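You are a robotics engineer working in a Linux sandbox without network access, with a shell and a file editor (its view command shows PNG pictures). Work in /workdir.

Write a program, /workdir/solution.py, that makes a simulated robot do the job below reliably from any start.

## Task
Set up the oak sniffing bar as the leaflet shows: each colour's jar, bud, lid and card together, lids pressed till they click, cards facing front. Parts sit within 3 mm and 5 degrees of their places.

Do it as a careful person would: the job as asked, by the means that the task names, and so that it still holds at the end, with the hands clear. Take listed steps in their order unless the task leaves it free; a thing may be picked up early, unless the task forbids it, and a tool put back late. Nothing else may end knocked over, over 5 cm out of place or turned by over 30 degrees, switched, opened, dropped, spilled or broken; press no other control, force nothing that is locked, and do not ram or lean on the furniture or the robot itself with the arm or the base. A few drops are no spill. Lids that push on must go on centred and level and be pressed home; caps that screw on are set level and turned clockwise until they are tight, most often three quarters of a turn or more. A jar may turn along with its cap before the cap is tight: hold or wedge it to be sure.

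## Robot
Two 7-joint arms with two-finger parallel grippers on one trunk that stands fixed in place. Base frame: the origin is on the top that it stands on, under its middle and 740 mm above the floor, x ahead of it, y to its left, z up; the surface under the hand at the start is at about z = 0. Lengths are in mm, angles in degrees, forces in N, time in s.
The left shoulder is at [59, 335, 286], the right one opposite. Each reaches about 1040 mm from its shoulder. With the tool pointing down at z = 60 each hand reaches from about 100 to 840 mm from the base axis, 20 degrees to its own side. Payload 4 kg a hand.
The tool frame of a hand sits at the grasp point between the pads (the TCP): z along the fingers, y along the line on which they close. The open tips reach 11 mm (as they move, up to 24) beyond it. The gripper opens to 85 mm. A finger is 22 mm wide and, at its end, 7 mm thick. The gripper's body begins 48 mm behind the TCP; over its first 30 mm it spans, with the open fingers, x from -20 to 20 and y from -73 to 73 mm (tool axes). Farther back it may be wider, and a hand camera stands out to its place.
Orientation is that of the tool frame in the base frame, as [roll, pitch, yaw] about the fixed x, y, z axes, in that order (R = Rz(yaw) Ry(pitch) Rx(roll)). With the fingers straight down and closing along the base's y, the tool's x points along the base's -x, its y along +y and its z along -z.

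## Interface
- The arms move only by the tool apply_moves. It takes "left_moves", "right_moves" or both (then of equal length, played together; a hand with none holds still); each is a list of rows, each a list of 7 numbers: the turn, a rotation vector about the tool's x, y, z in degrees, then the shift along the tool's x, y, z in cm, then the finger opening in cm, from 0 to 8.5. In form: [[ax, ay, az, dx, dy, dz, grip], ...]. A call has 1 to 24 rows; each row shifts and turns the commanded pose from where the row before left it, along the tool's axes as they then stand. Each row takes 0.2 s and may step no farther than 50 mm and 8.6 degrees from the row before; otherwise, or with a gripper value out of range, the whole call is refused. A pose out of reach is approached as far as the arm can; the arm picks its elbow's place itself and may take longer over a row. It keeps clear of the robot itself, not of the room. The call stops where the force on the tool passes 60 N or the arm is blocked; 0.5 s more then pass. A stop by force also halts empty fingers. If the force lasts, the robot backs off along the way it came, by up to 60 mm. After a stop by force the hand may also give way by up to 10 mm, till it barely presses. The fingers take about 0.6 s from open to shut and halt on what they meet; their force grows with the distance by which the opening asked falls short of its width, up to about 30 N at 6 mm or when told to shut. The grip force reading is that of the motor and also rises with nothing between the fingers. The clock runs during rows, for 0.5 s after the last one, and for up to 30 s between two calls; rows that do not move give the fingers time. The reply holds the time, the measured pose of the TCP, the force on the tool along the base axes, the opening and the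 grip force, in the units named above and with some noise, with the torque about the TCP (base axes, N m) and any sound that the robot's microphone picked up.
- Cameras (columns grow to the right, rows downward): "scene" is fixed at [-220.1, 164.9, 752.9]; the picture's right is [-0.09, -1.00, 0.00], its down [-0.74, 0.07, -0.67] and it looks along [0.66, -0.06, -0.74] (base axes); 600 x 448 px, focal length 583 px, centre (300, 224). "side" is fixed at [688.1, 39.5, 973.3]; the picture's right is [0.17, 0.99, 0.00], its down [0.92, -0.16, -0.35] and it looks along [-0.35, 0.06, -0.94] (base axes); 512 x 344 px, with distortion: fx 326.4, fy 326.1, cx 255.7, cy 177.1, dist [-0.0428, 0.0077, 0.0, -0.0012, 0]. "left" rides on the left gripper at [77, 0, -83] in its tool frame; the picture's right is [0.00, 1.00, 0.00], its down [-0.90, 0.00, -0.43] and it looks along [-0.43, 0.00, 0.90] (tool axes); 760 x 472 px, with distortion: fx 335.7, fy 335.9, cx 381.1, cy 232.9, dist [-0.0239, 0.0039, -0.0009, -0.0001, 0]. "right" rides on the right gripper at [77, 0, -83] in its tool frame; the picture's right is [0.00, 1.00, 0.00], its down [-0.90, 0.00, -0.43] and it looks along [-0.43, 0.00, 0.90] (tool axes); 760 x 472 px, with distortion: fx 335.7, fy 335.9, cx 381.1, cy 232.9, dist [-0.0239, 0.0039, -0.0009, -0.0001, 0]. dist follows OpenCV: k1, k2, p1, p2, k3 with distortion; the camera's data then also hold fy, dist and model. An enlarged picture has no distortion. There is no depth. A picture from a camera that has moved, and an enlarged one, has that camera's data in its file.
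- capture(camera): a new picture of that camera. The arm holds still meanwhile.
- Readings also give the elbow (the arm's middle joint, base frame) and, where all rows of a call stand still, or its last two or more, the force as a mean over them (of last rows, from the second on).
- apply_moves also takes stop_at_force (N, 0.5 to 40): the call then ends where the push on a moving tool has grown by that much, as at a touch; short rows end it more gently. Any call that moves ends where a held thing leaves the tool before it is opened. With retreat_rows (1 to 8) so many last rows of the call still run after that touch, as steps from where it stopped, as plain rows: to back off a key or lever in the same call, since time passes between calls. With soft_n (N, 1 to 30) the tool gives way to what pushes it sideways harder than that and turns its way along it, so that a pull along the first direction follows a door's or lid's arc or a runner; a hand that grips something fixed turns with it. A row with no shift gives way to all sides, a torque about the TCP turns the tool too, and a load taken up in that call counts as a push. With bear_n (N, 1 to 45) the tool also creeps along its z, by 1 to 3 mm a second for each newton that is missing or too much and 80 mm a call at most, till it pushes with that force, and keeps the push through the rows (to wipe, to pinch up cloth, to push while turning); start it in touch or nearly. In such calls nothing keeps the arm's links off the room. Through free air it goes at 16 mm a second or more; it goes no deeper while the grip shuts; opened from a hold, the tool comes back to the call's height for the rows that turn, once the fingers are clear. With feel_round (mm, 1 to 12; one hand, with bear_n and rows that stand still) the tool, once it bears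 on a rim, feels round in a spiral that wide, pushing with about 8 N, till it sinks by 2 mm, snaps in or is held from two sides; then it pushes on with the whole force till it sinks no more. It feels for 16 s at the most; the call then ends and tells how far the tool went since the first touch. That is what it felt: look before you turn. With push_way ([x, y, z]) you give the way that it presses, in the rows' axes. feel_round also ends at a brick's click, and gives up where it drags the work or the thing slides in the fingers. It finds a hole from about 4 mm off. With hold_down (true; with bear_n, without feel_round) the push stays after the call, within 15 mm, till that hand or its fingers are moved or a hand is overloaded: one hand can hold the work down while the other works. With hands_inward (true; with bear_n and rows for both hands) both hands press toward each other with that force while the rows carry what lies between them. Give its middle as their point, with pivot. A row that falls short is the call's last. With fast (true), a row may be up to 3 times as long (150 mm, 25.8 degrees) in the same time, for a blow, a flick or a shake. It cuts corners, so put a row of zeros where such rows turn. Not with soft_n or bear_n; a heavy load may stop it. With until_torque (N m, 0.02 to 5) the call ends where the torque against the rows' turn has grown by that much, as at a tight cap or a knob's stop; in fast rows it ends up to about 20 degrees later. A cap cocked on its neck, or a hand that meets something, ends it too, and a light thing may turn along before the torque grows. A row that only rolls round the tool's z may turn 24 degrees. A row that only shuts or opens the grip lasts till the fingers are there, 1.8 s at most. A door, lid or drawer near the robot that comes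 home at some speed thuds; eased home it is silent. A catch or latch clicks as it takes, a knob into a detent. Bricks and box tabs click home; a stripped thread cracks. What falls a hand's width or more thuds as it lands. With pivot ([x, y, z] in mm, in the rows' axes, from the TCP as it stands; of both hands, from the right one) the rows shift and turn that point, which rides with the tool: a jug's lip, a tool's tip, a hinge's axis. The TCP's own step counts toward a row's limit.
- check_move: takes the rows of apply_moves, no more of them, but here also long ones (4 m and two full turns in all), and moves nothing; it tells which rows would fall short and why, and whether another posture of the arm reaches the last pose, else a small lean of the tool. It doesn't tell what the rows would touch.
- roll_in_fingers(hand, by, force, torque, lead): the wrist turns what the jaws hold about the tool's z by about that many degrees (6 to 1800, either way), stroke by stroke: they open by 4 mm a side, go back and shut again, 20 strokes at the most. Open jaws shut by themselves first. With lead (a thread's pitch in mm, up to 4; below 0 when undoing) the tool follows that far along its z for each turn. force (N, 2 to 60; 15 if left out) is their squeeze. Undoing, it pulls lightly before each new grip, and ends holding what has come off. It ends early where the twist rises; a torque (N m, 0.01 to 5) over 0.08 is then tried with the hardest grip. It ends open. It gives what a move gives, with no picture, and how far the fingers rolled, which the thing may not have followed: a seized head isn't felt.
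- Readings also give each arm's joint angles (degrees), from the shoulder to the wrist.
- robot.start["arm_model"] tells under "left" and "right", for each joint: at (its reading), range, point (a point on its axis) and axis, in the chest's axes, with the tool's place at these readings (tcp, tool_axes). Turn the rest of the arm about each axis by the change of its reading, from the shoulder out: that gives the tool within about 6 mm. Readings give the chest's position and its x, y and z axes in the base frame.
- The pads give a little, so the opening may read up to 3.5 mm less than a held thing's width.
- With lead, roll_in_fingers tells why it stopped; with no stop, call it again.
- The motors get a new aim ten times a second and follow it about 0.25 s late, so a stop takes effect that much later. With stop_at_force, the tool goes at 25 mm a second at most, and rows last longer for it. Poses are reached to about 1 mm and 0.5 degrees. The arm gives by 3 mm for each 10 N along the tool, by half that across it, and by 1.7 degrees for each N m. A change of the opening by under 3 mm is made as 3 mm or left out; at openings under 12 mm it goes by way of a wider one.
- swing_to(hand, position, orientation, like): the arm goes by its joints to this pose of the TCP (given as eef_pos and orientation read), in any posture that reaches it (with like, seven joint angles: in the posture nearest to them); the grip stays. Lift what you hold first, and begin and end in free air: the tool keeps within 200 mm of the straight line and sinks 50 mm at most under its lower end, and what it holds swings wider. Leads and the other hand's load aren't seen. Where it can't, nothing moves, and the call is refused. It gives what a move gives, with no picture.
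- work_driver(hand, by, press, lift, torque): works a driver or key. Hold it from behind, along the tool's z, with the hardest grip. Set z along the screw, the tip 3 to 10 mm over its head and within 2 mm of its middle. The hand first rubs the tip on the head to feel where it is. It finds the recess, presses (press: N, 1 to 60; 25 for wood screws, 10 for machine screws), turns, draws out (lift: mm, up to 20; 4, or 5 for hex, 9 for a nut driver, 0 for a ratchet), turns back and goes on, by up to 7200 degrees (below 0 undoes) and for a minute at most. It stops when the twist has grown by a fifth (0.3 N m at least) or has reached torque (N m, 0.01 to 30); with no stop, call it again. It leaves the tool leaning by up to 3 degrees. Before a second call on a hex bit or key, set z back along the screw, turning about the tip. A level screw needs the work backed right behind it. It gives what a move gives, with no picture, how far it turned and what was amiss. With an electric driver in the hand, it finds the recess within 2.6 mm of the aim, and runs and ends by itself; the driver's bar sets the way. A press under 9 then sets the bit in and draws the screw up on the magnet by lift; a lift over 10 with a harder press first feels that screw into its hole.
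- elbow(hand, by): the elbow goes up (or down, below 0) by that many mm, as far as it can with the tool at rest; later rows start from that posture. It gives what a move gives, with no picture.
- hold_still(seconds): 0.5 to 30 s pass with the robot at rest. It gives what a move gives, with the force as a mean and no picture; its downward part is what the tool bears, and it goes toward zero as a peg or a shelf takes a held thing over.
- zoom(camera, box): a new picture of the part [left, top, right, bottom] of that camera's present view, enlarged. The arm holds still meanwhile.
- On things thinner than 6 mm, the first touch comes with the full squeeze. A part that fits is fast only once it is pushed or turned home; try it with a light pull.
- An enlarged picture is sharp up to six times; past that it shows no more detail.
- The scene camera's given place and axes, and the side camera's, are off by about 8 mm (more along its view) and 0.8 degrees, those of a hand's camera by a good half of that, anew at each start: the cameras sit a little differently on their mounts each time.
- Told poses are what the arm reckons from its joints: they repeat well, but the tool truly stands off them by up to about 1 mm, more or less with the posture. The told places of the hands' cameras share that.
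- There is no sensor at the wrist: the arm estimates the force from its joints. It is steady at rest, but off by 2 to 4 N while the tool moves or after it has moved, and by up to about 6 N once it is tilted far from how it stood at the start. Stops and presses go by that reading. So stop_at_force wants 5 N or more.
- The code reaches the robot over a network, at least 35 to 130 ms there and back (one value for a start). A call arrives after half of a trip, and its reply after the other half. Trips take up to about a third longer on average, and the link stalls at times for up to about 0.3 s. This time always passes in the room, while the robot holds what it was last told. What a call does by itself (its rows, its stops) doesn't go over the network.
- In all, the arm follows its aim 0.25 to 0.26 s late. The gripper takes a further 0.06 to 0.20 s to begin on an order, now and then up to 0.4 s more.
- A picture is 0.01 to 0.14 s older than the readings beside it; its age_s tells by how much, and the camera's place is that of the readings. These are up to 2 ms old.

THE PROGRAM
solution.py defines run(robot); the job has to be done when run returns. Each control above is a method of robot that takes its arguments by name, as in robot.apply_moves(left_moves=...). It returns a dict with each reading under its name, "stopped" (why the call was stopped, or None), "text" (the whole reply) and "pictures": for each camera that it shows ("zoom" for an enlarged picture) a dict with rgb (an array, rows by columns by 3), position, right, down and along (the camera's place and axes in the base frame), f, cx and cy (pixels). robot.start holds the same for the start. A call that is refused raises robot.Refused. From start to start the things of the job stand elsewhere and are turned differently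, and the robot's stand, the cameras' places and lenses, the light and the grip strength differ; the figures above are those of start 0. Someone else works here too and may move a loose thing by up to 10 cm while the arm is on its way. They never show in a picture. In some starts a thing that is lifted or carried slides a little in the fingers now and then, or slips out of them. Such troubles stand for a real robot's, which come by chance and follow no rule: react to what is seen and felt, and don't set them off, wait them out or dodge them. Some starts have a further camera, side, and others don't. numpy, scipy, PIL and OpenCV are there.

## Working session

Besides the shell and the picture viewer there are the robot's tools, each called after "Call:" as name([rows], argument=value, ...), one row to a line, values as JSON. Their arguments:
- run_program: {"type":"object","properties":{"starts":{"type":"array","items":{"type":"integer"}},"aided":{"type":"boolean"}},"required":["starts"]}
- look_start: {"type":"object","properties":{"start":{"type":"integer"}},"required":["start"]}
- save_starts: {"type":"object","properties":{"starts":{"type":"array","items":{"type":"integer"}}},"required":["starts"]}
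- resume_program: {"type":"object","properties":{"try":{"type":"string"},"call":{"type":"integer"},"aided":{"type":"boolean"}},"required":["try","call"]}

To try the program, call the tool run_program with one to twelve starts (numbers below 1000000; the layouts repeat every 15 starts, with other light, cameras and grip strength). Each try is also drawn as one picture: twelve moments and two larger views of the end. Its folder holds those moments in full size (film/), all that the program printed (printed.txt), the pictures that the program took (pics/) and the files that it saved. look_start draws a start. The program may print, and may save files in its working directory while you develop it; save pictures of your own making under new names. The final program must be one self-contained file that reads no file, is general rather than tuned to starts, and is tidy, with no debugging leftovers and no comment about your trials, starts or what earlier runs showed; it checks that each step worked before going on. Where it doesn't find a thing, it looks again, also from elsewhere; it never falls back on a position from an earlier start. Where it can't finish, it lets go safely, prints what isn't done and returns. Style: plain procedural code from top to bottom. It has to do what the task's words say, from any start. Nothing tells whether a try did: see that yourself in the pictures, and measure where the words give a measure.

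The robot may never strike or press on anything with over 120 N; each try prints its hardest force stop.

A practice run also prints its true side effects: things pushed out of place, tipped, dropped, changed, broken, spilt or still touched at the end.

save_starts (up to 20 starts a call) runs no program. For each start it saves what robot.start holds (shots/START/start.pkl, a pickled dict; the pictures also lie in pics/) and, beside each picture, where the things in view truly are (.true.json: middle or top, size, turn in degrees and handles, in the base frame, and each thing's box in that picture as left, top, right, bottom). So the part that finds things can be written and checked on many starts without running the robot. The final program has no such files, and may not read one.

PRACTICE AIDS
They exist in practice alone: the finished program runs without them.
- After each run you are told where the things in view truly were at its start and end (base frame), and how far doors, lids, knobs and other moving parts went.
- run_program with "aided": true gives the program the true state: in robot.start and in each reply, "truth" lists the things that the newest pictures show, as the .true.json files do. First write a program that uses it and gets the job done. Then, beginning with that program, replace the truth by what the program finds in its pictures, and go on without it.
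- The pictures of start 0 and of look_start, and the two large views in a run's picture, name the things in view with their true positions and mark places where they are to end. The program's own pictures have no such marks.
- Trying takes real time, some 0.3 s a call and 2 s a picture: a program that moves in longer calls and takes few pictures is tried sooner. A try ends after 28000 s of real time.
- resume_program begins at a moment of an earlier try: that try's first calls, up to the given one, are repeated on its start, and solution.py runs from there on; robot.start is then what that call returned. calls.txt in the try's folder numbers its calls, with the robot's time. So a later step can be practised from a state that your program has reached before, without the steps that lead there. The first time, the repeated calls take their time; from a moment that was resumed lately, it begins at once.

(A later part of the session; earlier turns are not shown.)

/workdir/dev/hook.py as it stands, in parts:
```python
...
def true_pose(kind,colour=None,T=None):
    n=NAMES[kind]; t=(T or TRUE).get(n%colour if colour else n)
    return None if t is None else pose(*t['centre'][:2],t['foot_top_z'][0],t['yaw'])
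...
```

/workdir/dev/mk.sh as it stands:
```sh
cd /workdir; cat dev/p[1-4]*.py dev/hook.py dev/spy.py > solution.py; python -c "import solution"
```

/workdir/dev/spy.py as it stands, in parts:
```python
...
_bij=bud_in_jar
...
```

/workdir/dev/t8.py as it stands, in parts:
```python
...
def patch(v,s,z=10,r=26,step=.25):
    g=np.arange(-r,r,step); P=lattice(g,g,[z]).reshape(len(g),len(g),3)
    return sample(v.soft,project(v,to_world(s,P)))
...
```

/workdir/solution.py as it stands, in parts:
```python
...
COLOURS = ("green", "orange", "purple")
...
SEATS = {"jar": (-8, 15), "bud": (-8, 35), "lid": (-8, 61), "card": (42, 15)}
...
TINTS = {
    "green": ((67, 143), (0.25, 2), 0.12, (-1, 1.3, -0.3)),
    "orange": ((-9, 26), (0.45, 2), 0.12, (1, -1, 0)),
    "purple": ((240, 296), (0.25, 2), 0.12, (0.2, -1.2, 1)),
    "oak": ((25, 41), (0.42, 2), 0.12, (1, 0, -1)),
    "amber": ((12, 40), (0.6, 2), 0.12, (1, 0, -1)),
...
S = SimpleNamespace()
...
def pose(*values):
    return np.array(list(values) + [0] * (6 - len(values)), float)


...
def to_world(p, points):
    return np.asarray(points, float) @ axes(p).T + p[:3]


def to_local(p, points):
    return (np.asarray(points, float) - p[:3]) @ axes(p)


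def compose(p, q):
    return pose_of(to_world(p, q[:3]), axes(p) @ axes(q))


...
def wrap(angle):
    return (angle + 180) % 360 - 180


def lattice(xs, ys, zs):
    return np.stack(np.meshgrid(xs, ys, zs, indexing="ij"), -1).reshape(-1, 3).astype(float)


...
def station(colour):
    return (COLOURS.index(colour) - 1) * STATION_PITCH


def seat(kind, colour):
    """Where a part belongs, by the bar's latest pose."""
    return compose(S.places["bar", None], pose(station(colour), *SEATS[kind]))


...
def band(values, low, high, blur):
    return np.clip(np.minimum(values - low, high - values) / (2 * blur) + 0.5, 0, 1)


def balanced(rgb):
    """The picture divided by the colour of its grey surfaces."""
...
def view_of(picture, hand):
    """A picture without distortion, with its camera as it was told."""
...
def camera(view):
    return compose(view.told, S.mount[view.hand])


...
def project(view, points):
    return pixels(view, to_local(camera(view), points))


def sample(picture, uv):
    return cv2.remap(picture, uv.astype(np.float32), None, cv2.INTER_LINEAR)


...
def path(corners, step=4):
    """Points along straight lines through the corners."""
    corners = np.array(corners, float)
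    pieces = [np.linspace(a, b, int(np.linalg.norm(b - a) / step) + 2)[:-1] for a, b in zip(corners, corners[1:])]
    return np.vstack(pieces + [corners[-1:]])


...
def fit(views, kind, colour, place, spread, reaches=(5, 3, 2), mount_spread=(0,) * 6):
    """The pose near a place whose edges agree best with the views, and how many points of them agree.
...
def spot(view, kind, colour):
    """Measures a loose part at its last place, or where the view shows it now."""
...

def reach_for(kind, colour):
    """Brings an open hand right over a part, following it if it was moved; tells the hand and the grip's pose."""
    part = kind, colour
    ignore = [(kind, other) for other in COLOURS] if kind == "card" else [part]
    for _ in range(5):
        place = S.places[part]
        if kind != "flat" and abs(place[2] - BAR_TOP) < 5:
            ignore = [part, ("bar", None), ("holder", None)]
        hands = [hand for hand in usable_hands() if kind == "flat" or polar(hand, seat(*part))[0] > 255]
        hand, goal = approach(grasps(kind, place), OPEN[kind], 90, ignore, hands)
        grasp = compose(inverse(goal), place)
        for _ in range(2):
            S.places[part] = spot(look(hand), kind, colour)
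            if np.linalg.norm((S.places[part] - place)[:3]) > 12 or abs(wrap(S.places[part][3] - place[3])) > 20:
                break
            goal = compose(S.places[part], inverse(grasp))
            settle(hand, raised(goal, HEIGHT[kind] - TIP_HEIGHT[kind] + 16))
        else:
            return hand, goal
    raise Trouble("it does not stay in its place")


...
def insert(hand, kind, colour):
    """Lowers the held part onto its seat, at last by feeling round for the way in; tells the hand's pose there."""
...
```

View /workdir/dev/m2.png

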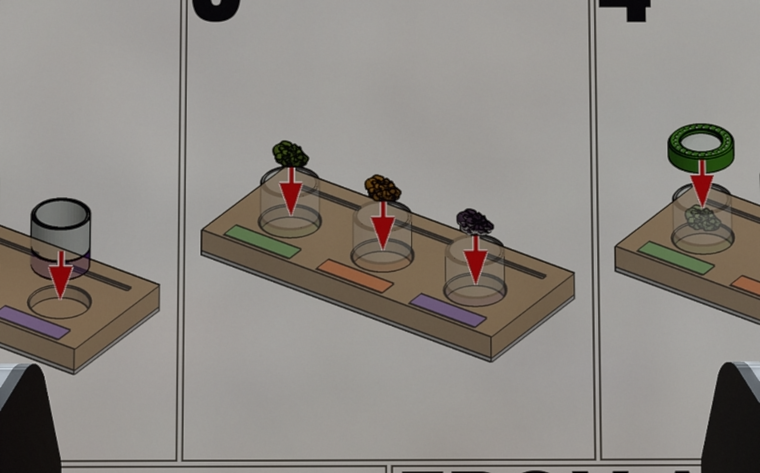

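```bash
cd /workdir; sh dev/mk.sh; cat runs/097_start78/pics/468_zoom.json; echo; ls runs/097_start78/pics | sed -n '/^46[5-9]/p'; cat > dev/t23.py <<'E'
import sys,pickle,glob,json; sys.path.insert(0,'/workdir')
import numpy as np, cv2
from solution import *
import solution as s
D=[]
g=np.arange(-24,24.1,0.2); pts=lattice(g,g,[12]).reshape(len(g),len(g),3)
def add(run,c,p,v,yaw,xy,tilt):
    st=seat('bud',c); patch=sample(balanced(p['rgb'].astype(np.float32)),project(v,to_world(st,pts)))
    D.append(dict(run=run,c=c,patch=patch.astype(np.float16),est=s._bij(v,c),xy=xy,yaw=wrap(yaw-st[3]),tilt=tilt))
for run in sorted(glob.glob('runs/095*/log.pkl')):
    L=pickle.load(open(run,'rb'))
    for i,q in enumerate(L):
        if not q['zoom'] or not L[i-1]['tag'].startswith('top'): continue
        c=L[i-1]['tag'].split()[1]; t=q['truth'][c+' bud']
        p=dict(q); p['rgb']=cv2.imdecode(p['jpg'],1); S.mount={p['cam']:p['mount']}; S.places=q['places']; v=view_of(p,p['cam'])
        tb=compose(true_pose('bar',None,q['truth']),pose(station(c),*SEATS['bud']))
        add(run[5:-8],c,p,v,t['yaw'],to_local(tb,t['centre'])[:2],t['tilt'])
def load(f):
    p=json.load(open(f+'.json')); p['rgb']=cv2.imread(f+'.png')[...,::-1].copy(); return p
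for n,c,yaw,xy in((468,'orange',122,(295,-58)),(510,'purple',121,(336,-144))):
    f=glob.glob(f'runs/097_start78/pics/{n-1}_*.png')[0][:-4]; h=f.split('_')[-1]; S.mount={h:pose()}; v=view_of(load(f),h)
    B=pose(302,-53,0,-64); b,a=fit([v],'bar',None,B,(4,4,3,1,.5,.5),(20,12,8,5,3,2)); print(b,a); S.places={('bar',None):b}
    p=load(f'runs/097_start78/pics/{n}_zoom'); add('097_start78',c,p,view_of(p,h),yaw,to_local(compose(B,pose(station(c),*SEATS['bud'])),(*xy,45))[:2],120)
pickle.dump(pickle.load(open('dev/t19.pkl','rb'))+D,open('dev/t23.pkl','wb'))
for d in D:
    if d['tilt']>20: print(d['run'],d['c'],d['tilt'],d['est'][[0,1,3]],d['xy'],round(d['yaw'],1))
E
python3 dev/t23.py
```

```text
{"position": [285.2, -38.2, 198.0], "right": [0.8956, 0.4448, 0.003], "down": [0.4006, -0.8097, 0.4289], "along": [0.1932, -0.3829, -0.9034], "f": 875.0, "cx": 377.5, "cy": 503.4, "age_s": 0.02}
467_right.json
467_right.png
468_zoom.json
468_zoom.png
[304.2  -55.31   6.81 -63.08   0.05   0.17] 209
[303.58 -55.49   6.97 -63.08   0.06   0.09] 130
095_start63 green 60 [  2.1   9.  -13. ] [1.63 8.41] 170.5
095_start63 green 60 [0.6 5.4 5. ] [0.77 4.38] -177.5
095_start63 green 60 [-0.9 -0.6 -2. ] [-0.06 -1.89] 178.5
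095_start63 orange 60 [ -3.9  -0.9 -16. ] [-2.15 -0.97] 163.5
095_start63 orange 60 [ 1.2 -0.3 -1. ] [ 1.43 -0.48] 178.5
095_start66 orange 120 [-0.6 -3.9  7. ] [ 0.34 -4.04] -171.1
095_start66 orange 120 [ 0.  -1.5  0. ] [ 0.86 -1.86] -177.1
095_start66 orange 120 [-0.3 -1.2  1. ] [ 0.1  -1.22] -177.1
097_start78 orange 120 [ 0.3 -0.6  1. ] [ 1.43 -0.48] -174.9
097_start78 purple 120 [ 0.6 -1.5  0. ] [ 0.69 -1.33] -175.9
```

```bash
cd /workdir; cat > dev/t24.py <<'E'
import pickle,numpy as np,cv2
D=pickle.load(open('dev/t23.pkl','rb')); seen=set(); ims=[]
for d in D[::-1]:
    if (d['run'],d['c']) in seen or (d['tilt']<20 and len([1 for t,_ in ims if t<20])>0): continue
    seen.add((d['run'],d['c']))
    M=cv2.getRotationMatrix2D((120+d['xy'][1]*5,120+d['xy'][0]*5),-d['yaw'],1); M[:,2]-=np.array([d['xy'][1],d['xy'][0]])*5
    im=d['patch'].astype(np.float32); im=(np.clip(im/np.percentile(im[60:180,80:160],99),0,1)*255).astype(np.uint8)[...,::-1]
    im=cv2.resize(cv2.warpAffine(im,M,(241,241))[20:221,50:191],None,fx=1.6,fy=1.6); cv2.line(im,(112,0),(112,320),(255,255,255),1)
    cv2.putText(im,'%s %s t%d'%(d['run'][:3]+'_'+d['run'][9:],d['c'][0],d['tilt']),(2,14),0,.55,(255,255,255),1); ims.append((d['tilt'],im))
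ims=[i for _,i in sorted(ims,key=lambda x:x[0])]
while len(ims)%6: ims.append(ims[0]*0)
cv2.imwrite('dev/m1.png',np.vstack([np.hstack(ims[i:i+6]) for i in range(0,len(ims),6)]))
E
python3 dev/t24.py
```

```text
(no output)
```

View /workdir/dev/m1.png

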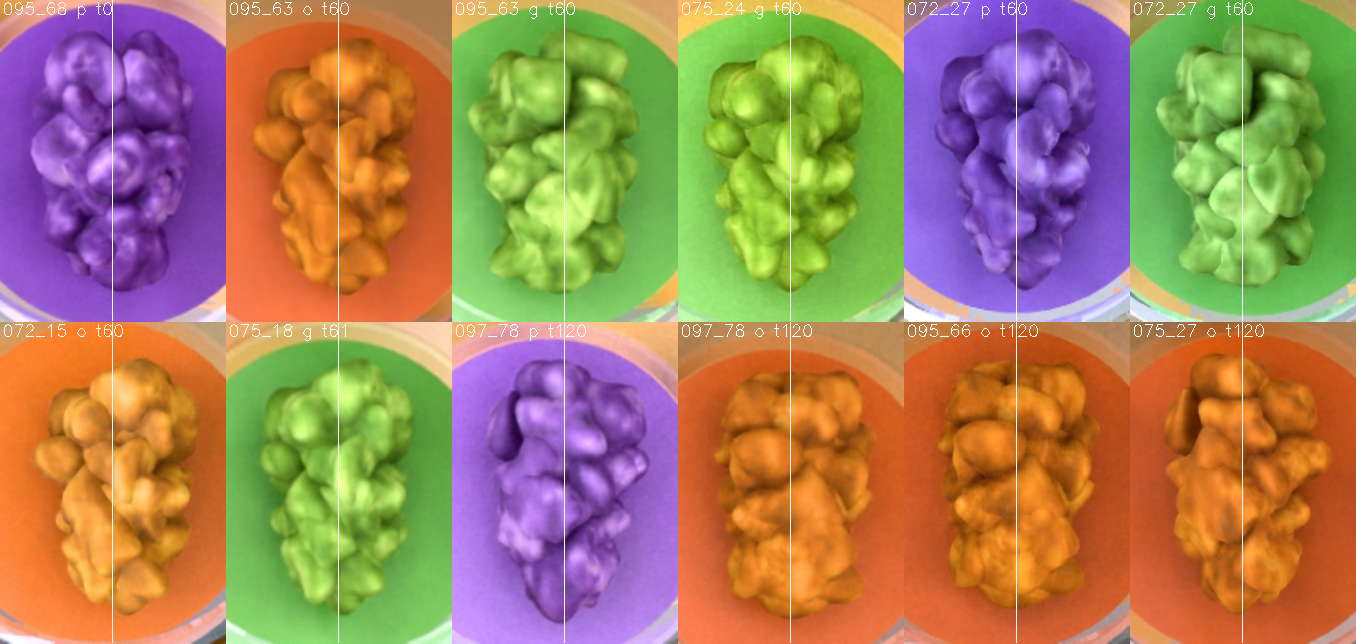

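```bash
cd /workdir; cat > dev/t25.py <<'E'
import sys,pickle; sys.path.insert(0,'/workdir')
import numpy as np, cv2
from solution import band,wrap
from scipy.optimize import minimize
D=pickle.load(open('dev/t23.pkl','rb'))
g=np.arange(-24,24.1,0.2); X,Y=np.meshgrid(g,g,indexing='ij'); floor=np.hypot(X,Y)<18.7
def votes(d):
    L=cv2.GaussianBlur(np.log(d['patch'].astype(np.float32).sum(2)+.05),(0,0),.9); r=np.hypot(*np.gradient(L))
    r=cv2.morphologyEx(r,cv2.MORPH_CLOSE,cv2.getStructuringElement(cv2.MORPH_ELLIPSE,(7,7)))
    return (np.minimum(r/np.sqrt(np.prod(np.percentile(r[floor],(30,75)))),2)-1)*floor
K={('095_start63','orange'):(1,1),('095_start63','green'):(2,1),('075_start24','green'):(1,1),('072_start27','purple'):(1,1),('072_start27','green'):(2,1),('072_start15','orange'):(1,1),('075_start18','green'):(1,1),
   ('097_start78','purple'):(1,-1),('097_start78','orange'):(2,-1),('095_start66','orange'):(2,-1),('075_start27','orange'):(1,-1)}
near=[d for d in D if np.hypot(*d['xy'])<4.6]
for d in near: d['V']=votes(d); d['k']=K[d['run'],d['c']] if d['tilt']>20 else (0,1)
N=int(sys.argv[1]); A=np.arange(N)*360/N; rr=np.arange(4,20,.1)
def polar(d):
    a=np.radians(d['yaw']+d['k'][1]*(A[:,None]+np.linspace(-.5,.5,7)*360/N))[...,None]; u=(d['xy'][0]+rr*np.cos(a)+24)/.2; v=(d['xy'][1]+rr*np.sin(a)+24)/.2
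    return cv2.remap(d['V'].astype(np.float32),v.reshape(-1,len(rr)).astype(np.float32),u.reshape(-1,len(rr)).astype(np.float32),cv2.INTER_LINEAR).reshape(N,7,-1).mean(1)
def radii(ds):
    R=[]
    for k in range(3):
        P=np.mean([np.mean([polar(d) for d in ds if d['k']==(k,m)],0) for m in (1,-1) if any(d['k']==(k,m) for d in ds)],0)
        R.append(np.round(rr[np.cumsum(P,1).argmax(1)]*float(sys.argv[2]))/float(sys.argv[2]))
    return R
def est(d,R):
    best=None; e=d['est']
    for k,r in enumerate(R):
        for m in (1,-1):
            for t in (0,180):
                def f(q):
                    x,y=X[::2,::2]-q[0],Y[::2,::2]-q[1]
                    return -(d['V'][::2,::2]*band(np.hypot(x,y)-np.interp(m*(np.degrees(np.arctan2(y,x))-q[2]),A,r,period=360),-99,0,1)).sum()
                q0=np.array([e[0],e[1],e[3]+t]); o=minimize(f,q0,method='Nelder-Mead',options=dict(initial_simplex=q0+np.array([[0,0,0],[.7,0,0],[0,.7,0],[0,0,3]]),xatol=.15,fatol=1))
                if best is None or o.fun<best[0]: best=o.fun,o.x,(k,m)
    return best[1:]
R=radii(near); print(*[r.tolist() for r in R],sep='\n')
E=[];out=[]
for d in near[::3]+[d for d in near if d['tilt']>20]:
    q,k=est(d,radii([o for o in near if (o['run'],o['c'])!=(d['run'],d['c'])]) if d['tilt']>20 else R); e=wrap(d['yaw']-q[2])
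    if d['tilt']>20: out.append('%s%s %.1f'%(d['k'],'' if k==d['k'] else k,e))
    else: E.append((e,*(d['xy']-q[:2]),k==(0,1)))
E=np.array(E,float); print('flat',E.mean(0).round(2),E.std(0).round(2),np.abs(E).max(0).round(1)); print('; '.join(out[-18:]))
E
(python3 dev/t25.py 24 2 > /tmp/a.txt &  python3 dev/t25.py 18 1 > /tmp/b.txt; wait); cat /tmp/a.txt /tmp/b.txt
```

```text
[17.0, 17.0, 15.0, 11.5, 10.5, 10.5, 10.5, 11.0, 12.0, 13.5, 16.0, 17.0, 15.5, 16.0, 15.5, 13.0, 12.0, 10.0, 10.0, 10.0, 10.0, 13.0, 14.0, 16.0]
[17.0, 16.0, 13.5, 11.5, 11.0, 9.5, 9.5, 10.0, 11.5, 13.5, 15.0, 17.0, 16.0, 14.0, 14.5, 13.5, 11.5, 11.0, 9.5, 9.0, 10.0, 11.5, 13.5, 15.5]
[17.0, 16.0, 15.5, 13.0, 10.0, 9.5, 10.0, 10.5, 11.5, 13.0, 15.5, 17.0, 15.5, 15.5, 16.0, 14.0, 13.0, 10.5, 10.0, 10.0, 10.0, 12.0, 16.0, 16.5]
flat [ 0.1  -0.1  -0.07  1.  ] [0.85 0.58 0.51 0.  ] [2.  1.5 1.  1. ]
(1, 1) 0.3; (2, 1) 0.5; (2, 1) 0.3; (1, 1) -1.9; (1, 1) 2.4; (1, 1) 1.8; (1, 1) 0.9; (1, -1) -0.4; (1, -1) -1.2; (2, 1) -0.0; (2, 1) 1.3; (1, 1) -0.1; (1, 1) -0.9; (2, -1) -1.5; (2, -1)(0, -1) 3.8; (2, -1)(0, 1) 1.7; (2, -1)(2, 1) 4.8; (1, -1) 2.5
[17.0, 16.0, 13.0, 11.0, 10.0, 11.0, 12.0, 15.0, 17.0, 16.0, 16.0, 14.0, 12.0, 10.0, 10.0, 10.0, 13.0, 15.0]
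[17.0, 15.0, 12.0, 11.0, 9.0, 10.0, 12.0, 14.0, 17.0, 16.0, 14.0, 14.0, 12.0, 11.0, 9.0, 10.0, 12.0, 15.0]
[17.0, 16.0, 14.0, 10.0, 10.0, 10.0, 11.0, 14.0, 17.0, 17.0, 16.0, 15.0, 13.0, 10.0, 10.0, 10.0, 13.0, 16.0]
flat [-0.42  0.04 -0.09  0.69] [1.9  0.54 0.53 0.46] [4.3 1.4 1.1 1. ]
(1, 1) -0.6; (2, 1) -1.6; (2, 1) -1.6; (1, 1) -2.0; (1, 1) 0.6; (1, 1) 0.8; (1, 1) 0.5; (1, -1) -0.6; (1, -1) -1.0; (2, 1) 2.1; (2, 1) 3.4; (1, 1) -0.9; (1, 1) -1.6; (2, -1)(2, 1) 5.0; (2, -1)(0, 1) 3.3; (2, -1)(0, 1) 2.4; (2, -1)(2, 1) 6.1; (1, -1) 3.0
```

```bash
cd /workdir; cat > dev/t26.py <<'E'
import sys,pickle,glob; sys.path.insert(0,'/workdir')
import numpy as np, cv2
from solution import *
import solution as s
D=[]
for run in sorted(glob.glob('runs/07[25]*/log.pkl')+glob.glob('runs/095*/log.pkl')):
    L=pickle.load(open(run,'rb'))
    for i,q in enumerate(L[:-1]):
        if q['tag']!='reach_for' or q['zoom']: continue
        for c in COLOURS:
            if ('bud',c) in q['places'] and np.hypot(*(q['places']['bud',c]-q['hand'])[:2])<(12+abs(q['hand'][4])*2.2) and 25<q['gap']<36:
                if min(COLOURS,key=lambda k:np.hypot(*(q['places'].get(('bud',k),pose(999))-q['hand'])[:2]))!=c: continue
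                p=dict(q); p['rgb']=cv2.imdecode(p['jpg'],1); S.mount={p['cam']:p['mount']}; S.places=q['places']; S.done=q['done']; v=view_of(p,p['cam'])
                try: P=spot(v,'bud',c)
                except Trouble: continue
                t=q['truth'][c+' bud']; g=lattice(np.arange(-24,24.1,.5),np.arange(-16,16.1,.5),[9.5]).reshape(97,65,3)
                uv=project(v,to_world(P,g))
                D.append(dict(run=run[5:-8],c=c,z=q['hand'][2],pitch=q['hand'][4],tilt=t['tilt'],rev=abs(wrap(t['yaw']-P[3]))>90,eye=to_local(P,camera(v)[:3]),rgb=sample(v.soft,uv),m=sample(v.tints[...,list(TINTS).index('amber' if c=='orange' else c)],uv)))
pickle.dump(D,open('dev/t26.pkl','wb')); print(len(D))
E
python3 dev/t26.py; cat > dev/t27.py <<'E'
import pickle,numpy as np,cv2
D=pickle.load(open('dev/t26.pkl','rb')); x=np.arange(-24,24.1,.5); ims=[]; R=[]
for d in D:
    w=d['m'].sum(1)*.5; mid=np.average(x,weights=w); u=x-mid
    sk=np.average(u**3,weights=w)/np.average(u**2,weights=w)**1.5
    tp=np.interp(mid-9,x,np.convolve(w,np.ones(11)/11,'same'))-np.interp(mid+9,x,np.convolve(w,np.ones(11)/11,'same'))
    sg=-1 if d['rev'] else 1; R.append((sk*sg,tp*sg,d['eye'][0]*sg>0,d['z']>95,d['tilt']>20))
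    im=(np.clip(np.hstack([d['rgb']*.6,np.dstack([d['m']]*3)]),0,1)*255).astype(np.uint8)[...,::-1]; ims.append(im[::sg,::1])
R=np.array(R,float); np.set_printoptions(precision=2,suppress=True)
for hi in (0,1):
    for e in (0,1):
        m=(R[:,2]==e)&(R[:,3]==hi)&(R[:,4]==0); print('high',hi,'eye at tip',e,m.sum(),R[m,:2].mean(0),R[m,:2].min(0),R[m,:2].max(0))
print(R[R[:,4]==1])
ims=ims[::3][:36]; cv2.imwrite('dev/m1.png',np.vstack([np.hstack(ims[i:i+9]) for i in range(0,36,9)]))
E
python3 dev/t27.py
```

```text
198
high 0 eye at tip 0 14 [0. 1.] [-0.08 -0.17] [0.13 3.11]
high 0 eye at tip 1 81 [0.14 2.71] [ 0.02 -0.09] [0.2  4.18]
high 1 eye at tip 0 16 [0.08 2.24] [0.03 0.94] [0.13 3.14]
high 1 eye at tip 1 81 [0.08 1.86] [0.03 0.53] [0.12 2.99]
[[0.09 2.52 1.   1.   1.  ]
 [0.19 3.79 1.   0.   1.  ]
 [0.06 2.08 1.   1.   1.  ]
 [0.16 3.63 1.   0.   1.  ]
 [0.09 2.3  1.   1.   1.  ]
 [0.08 2.31 1.   0.   1.  ]]
```

View /workdir/dev/m1.png

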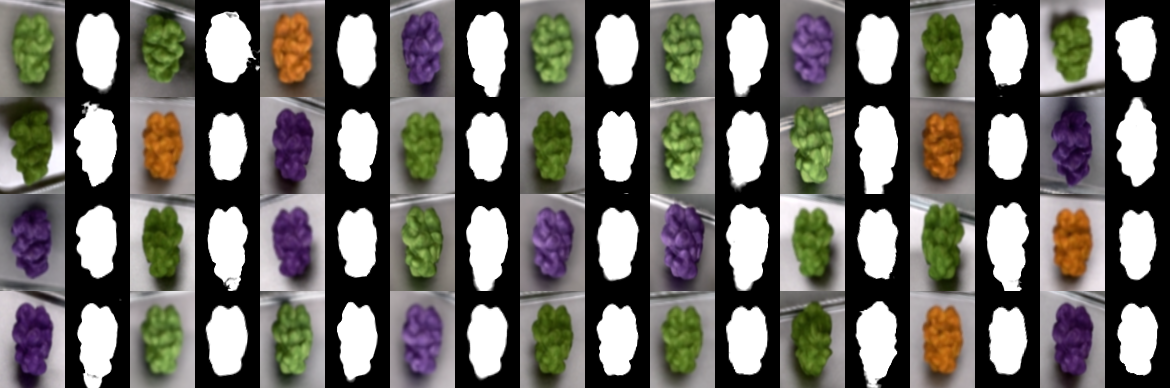

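```bash
cd /workdir && ls dev/p*.py dev/old6 && wc -l dev/p*.py && cat dev/final.sh dev/mk.sh && cat dev/p1*.py
```

```text
dev/p1_head.py
dev/p2_move.py
dev/p3a_view.py
dev/p3b_find.py
dev/p3c_fit.py
dev/p3d_look.py
dev/p4_steps.py
dev/pinches.py

dev/old6:
p1_head.py
p2_move.py
p3a_view.py
p3b_find.py
p3c_fit.py
p3d_look.py
p4_steps.py
  142 dev/p1_head.py
  259 dev/p2_move.py
   53 dev/p3a_view.py
  113 dev/p3b_find.py
  119 dev/p3c_fit.py
  263 dev/p3d_look.py
  410 dev/p4_steps.py
   10 dev/pinches.py
 1369 total
cd /workdir; cat dev/p[1-4]*.py > solution.py; python3 -c "import solution"
cd /workdir; cat dev/p[1-4]*.py dev/hook.py dev/spy.py > solution.py; python -c "import solution"
"""Sets up the oak sniffing bar in the leaflet's order: jars, buds, lids, cards.

Lengths are in mm and angles in degrees. A pose is [x, y, z, yaw, pitch, roll] in the base frame.
A thing's pose is that of the middle of its underside; its front faces its own -y.
A hand's pose is that of its TCP, with z up along the wrist, y along the closing line and the camera towards -x.
"""
from contextlib import suppress
from types import SimpleNamespace

import cv2
import numpy as np
from scipy.optimize import least_squares
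from scipy.spatial.transform import Rotation

COLOURS = ("green", "orange", "purple")
SIDE = {"left": 1, "right": -1}
HAND_TO_TOOL = np.diag([-1.0, 1.0, -1.0])
SHOULDER_X, SHOULDER_Y, WRIST_LENGTH = 60, 330, 309

BAR_TOP, STATION_PITCH, JAR_RIM, TRAY_FLOOR, TRAY_RIM, CARD_IN_HOLDER = 26, 96, 67, 4, 8, 5
SEATS = {"jar": (-8, 15), "bud": (-8, 35), "lid": (-8, 61), "card": (42, 15)}
ROUND = ("jar", "lid")

# The kind "flat" is a card that has fallen over. Its length lies along x; face down, its colour is "bright".
WIDTH = {"jar": 50, "bud": 12, "lid": 56, "card": 3, "flat": 70}
HEIGHT = {"jar": 52, "bud": 19, "lid": 16, "card": 115, "flat": 3}
TIP_HEIGHT = {"jar": 25, "bud": 3, "lid": 3, "card": 88, "flat": -3}
OPEN = {"jar": 68, "bud": 31, "lid": 72, "card": 22, "flat": 82}
ENTRY = {"jar": 11, "bud": 32, "lid": 6, "card": 11}

# Grips on a bud: height of the fingertips, widest and narrowest opening. Only the first fits deep into a jar.
BY_SHOULDERS, BY_SIDES = (16.8, 13.5, 10), (7.5, 21.6, 19.8)

# How far the shut fingers can move inside a jar, along the hand's x and y.
ROOM_IN_JAR = 4.5, 7.2

# Solids: pose of the middle, half sizes, and the radius by which the outline is rounded outwards.
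SHAPES = {
    "jar": [((0, 0, 26, 0, 0, 0), (0, 0, 26), 25)],
    "bud": [((0, 0, 10, 0, 0, 0), (6, 0, 10), 11)],
    "lid": [((0, 0, 8, 0, 0, 0), (0, 0, 8), 28)],
    "card": [((0, 0, 58, 0, 0, 0), (35, 3, 58), 0)],
    "flat": [((0, 0, 2, 0, 0, 0), (58, 35, 2), 0)],
    "bar": [((0, 0, 13, 0, 0, 0), (150, 62, 14), 0)],
    "holder": [((0, 0, 13, 0, 0, 0), (46, 50, 13), 0)],
    "leaflet": [((0, -29, 133, 0, 0, -27), (210, 4, 149), 8), ((0, 67, 133, 0, 0, 12.5), (210, 4, 136), 8),
                ((0, 20, 50, 0, 0, 0), (210, 70, 50), 0)],
    "robot": [((0, 0, 30, 0, 0, 0), (0, 0, 30), 50), ((-20, 0, 80, 0, 0, 0), (90, 28, 32), 0),
              ((-70, 0, 405, 0, -15, 0), (0, 0, 320), 24),
              ((60, 330, 170, 0, 0, 0), (0, 0, 170), 52), ((60, -330, 170, 0, 0, 0), (0, 0, 170), 52)],
}

# The pose of the leaflet's sloping face, with x across and y up the sheet.
LEAFLET_FACE = np.array([0, -96.5, 0, 0, 0, 63])

# Tints: range of hue, range of saturation, least brightness, and the mix of red, green and blue that marks an edge.
TINTS = {
    "green": ((67, 143), (0.25, 2), 0.12, (-1, 1.3, -0.3)),
    "orange": ((-9, 26), (0.45, 2), 0.12, (1, -1, 0)),
    "purple": ((240, 296), (0.25, 2), 0.12, (0.2, -1.2, 1)),
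    "oak": ((25, 41), (0.42, 2), 0.12, (1, 0, -1)),
    "amber": ((12, 40), (0.6, 2), 0.12, (1, 0, -1)),
    "white": ((-9, 369), (-1, 0.42), 0.25, (0, 0, 1)),
    "bright": ((-9, 369), (-1, 0.25), 1.2, (0, 0, 1)),
}

# The search for a thing: the grid and the turns on which it begins, and the score that counts as a find.
SEARCH = {"bar": (9, range(0, 360, 6), 0.6), "leaflet": (12, range(0, 360, 6), 0.6),
          "holder": (8, range(0, 180, 12), 0.5), "jar": (5, range(1), 0.68), "lid": (4, range(1), 0.8),
          "bud": (3, range(0, 180, 20), 0.84), "card": (4, range(0, 360, 6), 0.75),
          "flat": (5, range(0, 360, 9), 0.3)}

# Poses of the left hand from which to look over the table; the right hand mirrors them.
LOOKOUTS = [(260, 170, 430, 170), (450, 170, 430, 0)]
MORE_LOOKOUTS = [(430, 330, 430, 90), (600, 120, 430, -110), (330, 60, 430, -80)]

# How many points of its edges must agree with a picture for a thing to count as measured.
AGREEING = {"bar": 55, "jar": 24, "lid": 40, "card": 65}

S = SimpleNamespace()


class Trouble(Exception):
    """A step did not work out."""


# ---------------------------------------------------------------- geometry

def pose(*values):
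    return np.array(list(values) + [0] * (6 - len(values)), float)


def axes(p):
    return Rotation.from_euler("ZYX", p[3:], degrees=True).as_matrix()


def pose_of(position, rotation):
    return np.r_[position, Rotation.from_matrix(rotation).as_euler("ZYX", degrees=True)]


def to_world(p, points):
    return np.asarray(points, float) @ axes(p).T + p[:3]


def to_local(p, points):
    return (np.asarray(points, float) - p[:3]) @ axes(p)


def compose(p, q):
    return pose_of(to_world(p, q[:3]), axes(p) @ axes(q))


def inverse(p):
    return pose_of(to_local(p, [0, 0, 0]), axes(p).T)


def raised(p, height):
    return p + pose(0, 0, height)


def wrap(angle):
    return (angle + 180) % 360 - 180


def lattice(xs, ys, zs):
    return np.stack(np.meshgrid(xs, ys, zs, indexing="ij"), -1).reshape(-1, 3).astype(float)


def circle(radius, z, count=24):
    a = np.arange(count) * 2 * np.pi / count
    return np.c_[radius * np.cos(a), radius * np.sin(a), np.full(count, z)]


def station(colour):
    return (COLOURS.index(colour) - 1) * STATION_PITCH


def seat(kind, colour):
    """Where a part belongs, by the bar's latest pose."""
    return compose(S.places["bar", None], pose(station(colour), *SEATS[kind]))
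```

```bash
cd /workdir && cat dev/p2*.py
```

```text
# ---------------------------------------------------------------- moving

def command(name, **arguments):
    try:
        reply = getattr(S.robot, name)(**arguments)
    except S.robot.Refused as refusal:
        raise Trouble(f"{name} was refused: {refusal}")
    if "left_eef_pos" in reply:
        S.readings = reply
    S.clicks += "snap" in str(reply.get("heard"))
    return reply


def reading(hand, name):
    return S.readings[f"{hand}_{name}"]


def hand_pose(hand):
    tool = Rotation.from_euler("xyz", reading(hand, "orientation"), degrees=True).as_matrix()
    return pose_of(reading(hand, "eef_pos"), tool @ HAND_TO_TOOL)


def between(start, goals, step, turn):
    """Poses from start through the goals, no farther apart than step and turn."""
    poses = [start]
    for goal in goals:
        change = goal - poses[-1]
        count = int(max(np.linalg.norm(change[:3]) / step, np.abs(change[3:]).sum() / turn)) + 1
        poses += list(np.linspace(poses[-1], goal, count + 1)[1:])
    return poses


def rows_along(hand, goals, step, turn):
    poses = between(hand_pose(hand), goals, step, turn)
    rows = []
    for a, b in zip(poses, poses[1:]):
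        tool = axes(a) @ HAND_TO_TOOL
        spin = Rotation.from_matrix(tool.T @ axes(b) @ HAND_TO_TOOL).as_rotvec(degrees=True)
        rows.append(np.r_[spin, (b - a)[:3] @ tool / 10, S.opening[hand] / 10].tolist())
    return rows


def play(hand, rows, **options):
    for first in range(0, len(rows), 24):
        reply = command("apply_moves", **{hand + "_moves": rows[first:first + 24]}, **options)
        if reply["stopped"]:
            break
    return reply


def set_opening(hand, *openings):
    """Moves the fingers to each of the openings in turn."""
    S.opening[hand] = openings[-1]
    play(hand, [[0, 0, 0, 0, 0, 0, opening / 10] for opening in np.repeat(openings, 2).tolist()])


def shift(hand, goal, step=30, **options):
    """A straight move that turns the hand the short way round."""
    now = hand_pose(hand)
    goal = pose(*goal[:3], now[3] + wrap(goal[3] - now[3]), *goal[4:])
    return play(hand, rows_along(hand, [goal], step, 6), **options)


def lift(hand, height, step=20):
    goal = raised(hand_pose(hand), height)
    if shift(hand, goal, step)["stopped"] and (S.load[hand] or shift(hand, goal, step)["stopped"]):
        raise Trouble("the hand lost its load or was stopped on its way up")


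def lower(hand, z, force, step=4):
    """Goes straight down to z or to a touch; tells how far above z the hand stays."""
    now = hand_pose(hand)
    shift(hand, raised(now, z - now[2]), step, stop_at_force=force)
    return hand_pose(hand)[2] - z


def settle(hand, goal, point=(0, 0, 0), across=0.5, up=2):
    """Moves to a nearby pose until the given point of the hand is within so much of its place, or up to a touch."""
    for _ in range(5):
        error = to_world(hand_pose(hand), point) - to_world(goal, point)
        if np.hypot(*error[:2]) < across and abs(error[2]) < up and abs(wrap(hand_pose(hand)[3] - goal[3])) < 0.5:
            return
        if "force" in str(shift(hand, goal, 10, stop_at_force=12)["stopped"]):
            return


# ---------------------------------------------------------------- keeping clear

def finger_reach(opening):
    """How far the fingertips reach below the TCP."""
    return np.sqrt(57 ** 2 - (opening / 2 - 6.3) ** 2) - 33


def hand_points(opening):
    """Points on the outside of the fingers, the gripper, its camera and the wrist."""
    tip, half = -finger_reach(opening), opening / 2
    outline = [(11, half, tip), (11, half + 7, tip), (11, half + 14, tip + 14), (14, half + 19, tip + 30),
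               (18, half + 26, tip + 46), (20, 56 + opening / 5, 48), (20, 56 + opening / 5, 70)]
    parts = [lattice((-x, 0, x), (-y, y), [z]) for x, y, z in outline]
    parts += [lattice((-20, 20), (-30, 0, 30), [50]), lattice((-102, -80, -58), (-25, 0, 25), (60, 90, 125)),
              lattice([68], (-30, 0, 30), (90, 120, 150))]
    return np.vstack(parts + [circle(50, z, 12) for z in range(80, 340, 32)])


def load_points(hand):
    """Points on what the hand holds, in the hand's frame."""
    if S.load[hand] is None:
        return np.zeros((0, 3))
    kind, grasp = S.load[hand]
    middle, half, radius = SHAPES[kind][0]
    core = lattice(*[np.unique([-h, 0, h]) for h in half]) + middle[:3]
    return to_world(grasp, (core[:, None] + circle(radius, 0, 8)).reshape(-1, 3))


def solids(ignore=()):
    things = {**S.places, **{part: seat(*part) for part in S.done}, ("robot", None): pose()}
    return [(compose(place, pose(*middle)), half, radius) for name, place in things.items() if name not in ignore
            for middle, half, radius in SHAPES[name[0]]]


def clearance(poses, points, obstacles):
    cloud = np.vstack([to_world(p, points) for p in poses])
    least = np.inf
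    for middle, half, radius in obstacles:
        out = np.maximum(np.abs(to_local(middle, cloud)) - half, 0)
        least = min(least, np.hypot(np.maximum(np.hypot(out[:, 0], out[:, 1]) - radius, 0), out[:, 2]).min())
    return least


def polar(hand, point):
    """Distance and bearing from the hand's shoulder."""
    x, y = point[0] - SHOULDER_X, point[1] - SIDE[hand] * SHOULDER_Y
    return np.array([np.hypot(x, y), np.degrees(np.arctan2(y, x))])


def wrist_polar(hand, p):
    return polar(hand, to_world(p, (0, 0, WRIST_LENGTH)))


def unwrapped(hand, goal):
    """The goal with its yaw on the turn that keeps the arm's last joint in range, and that joint's angle there."""
    now = hand_pose(hand)
    swing = wrist_polar(hand, goal)[1] - wrist_polar(hand, now)[1]
    neutral = now[3] + swing + SIDE[hand] * reading(hand, "joint angles")[6]
    twist = wrap(goal[3] - neutral)
    return pose(*goal[:3], neutral + twist, *goal[4:]), abs(twist)


def route(hand, goal, below=0):
    """Poses that lead up, round the shoulder and down to the goal, or None. The arm must also reach below it."""
    now, goal = hand_pose(hand), unwrapped(hand, goal)[0]
    points = np.vstack([hand_points(S.opening[hand]), load_points(hand)])
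    lowest = 88 - min((points @ axes(p)[2]).min() for p in (now, goal))
    sweep = np.linspace(now, goal, 7)
    distance, bearing = np.linspace(polar(hand, now), polar(hand, goal), 7).T
    arc = sweep.copy()
    arc[:, 0] = SHOULDER_X + distance * np.cos(np.radians(bearing))
    arc[:, 1] = SIDE[hand] * SHOULDER_Y + distance * np.sin(np.radians(bearing))
    obstacles, tries = solids(), 0
    margin = min(18, clearance([raised(p, max(lowest - p[2], 0)) for p in (now, goal)], points, obstacles) - 1)
    for floor in lowest + np.array([0, -28, 25, 50, 90, 140, 210]):
        for way in (sweep.copy(), arc.copy()):
            way[:, 2] = np.maximum(way[:, 2], floor)
            if clearance(between(way[0], way[1:], 15, 10), points, obstacles) < max(margin, 4):
                continue
            rows = rows_along(hand, [*way, goal, raised(goal, -below)], 400, 90)
            if "short" not in command("check_move", **{hand + "_moves": rows})["text"]:
                return [*way, goal]
            tries += 1
            if tries == 6:
                return None
    return None


def follow(hand, way):
    reply = play(hand, rows_along(hand, way + way[-1:], 40, 8))
    if reply["stopped"]:
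        raise Trouble(reply["stopped"])
    now = hand_pose(hand)
    if np.linalg.norm(now[:3] - way[-1][:3]) > 12 or abs(wrap(now[3] - way[-1][3])) > 4:
        S.awkward.append((hand, way[-1]))
        raise Trouble("the arm fell short of its goal")


def travel(hand, goal):
    """Takes the hand to the goal if there is a clear way; tells whether it did."""
    use(hand)
    way = route(hand, goal)
    if way:
        follow(hand, way)
    return bool(way)


def unwind(hand):
    """Raises an arm and brings it into its elbow-up posture in front of its shoulder."""
    lift(hand, 430 - hand_pose(hand)[2], 40)
    command("swing_to", hand=hand, position=[400, SIDE[hand] * SHOULDER_Y, 430], orientation=[180, 0, 0],
            like=[0, 10, 0, 70, 0, 100, 0])


def park(hand):
    goal = pose(230, SIDE[hand] * 590, 450, 180 + SIDE[hand] * 57)
    way = route(hand, goal)
    if not way:
        unwind(hand)
        way = route(hand, goal)
    if way:
        follow(hand, way)


def use(hand):
    """One arm works at a time; the other waits at its side."""
    if S.active != hand:
        park(S.active)
        S.active = hand


def usable_hands():
    """The hands that may go to work, the active one first."""
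    return [S.active] if S.load[S.active] else sorted(SIDE, key=lambda hand: hand != S.active)


def failures_at(hand, p):
    """How often the hand was held up at much the same place and turn."""
    return sum(other == hand and np.hypot(*(p - q)[:2]) < 20 and abs(wrap(p[3] - q[3])) < 40 for other, q in S.awkward)


def choices(options, opening, above, ignore, hands):
    """Pairs of a hand and one of the poses, the roomiest and easiest first."""
    points, obstacles, ranked = hand_points(opening), solids(ignore), []
    for option in options:
        room = clearance([raised(option, z) for z in np.linspace(0, above, 6)], points, obstacles)
        for hand in hands:
            if room > 3 and 248 < wrist_polar(hand, option)[0] < 700:
                strain = max(unwrapped(hand, option)[1] - 100, 0) / 8 + abs(option[4]) / 2
                cost = strain + 60 / min(room, 20) + 6 * (hand != S.active) + 20 * failures_at(hand, option)
                ranked.append((cost, hand, option))
    return [entry[1:] for entry in sorted(ranked, key=lambda entry: entry[0])]


def approach(options, opening, above, ignore, hands=None):
    """Takes a hand to so much above the best of the poses that it can reach; tells the hand and that pose."""
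    hands = hands or usable_hands()
    for count in (8, 24, 90):
        best = choices(options, opening, above, ignore, hands)[:count]
        for hand, option in sorted(best, key=lambda choice: choice[0] != best[0][0]):
            use(hand)
            if S.load[hand] is None:
                S.opening[hand] = opening
            way = route(hand, raised(option, above), above)
            if way:
                follow(hand, way)
                return hand, option
        if best:
            with suppress(Trouble):
                unwind(S.active)
    raise Trouble("no hand finds a clear way there")
```

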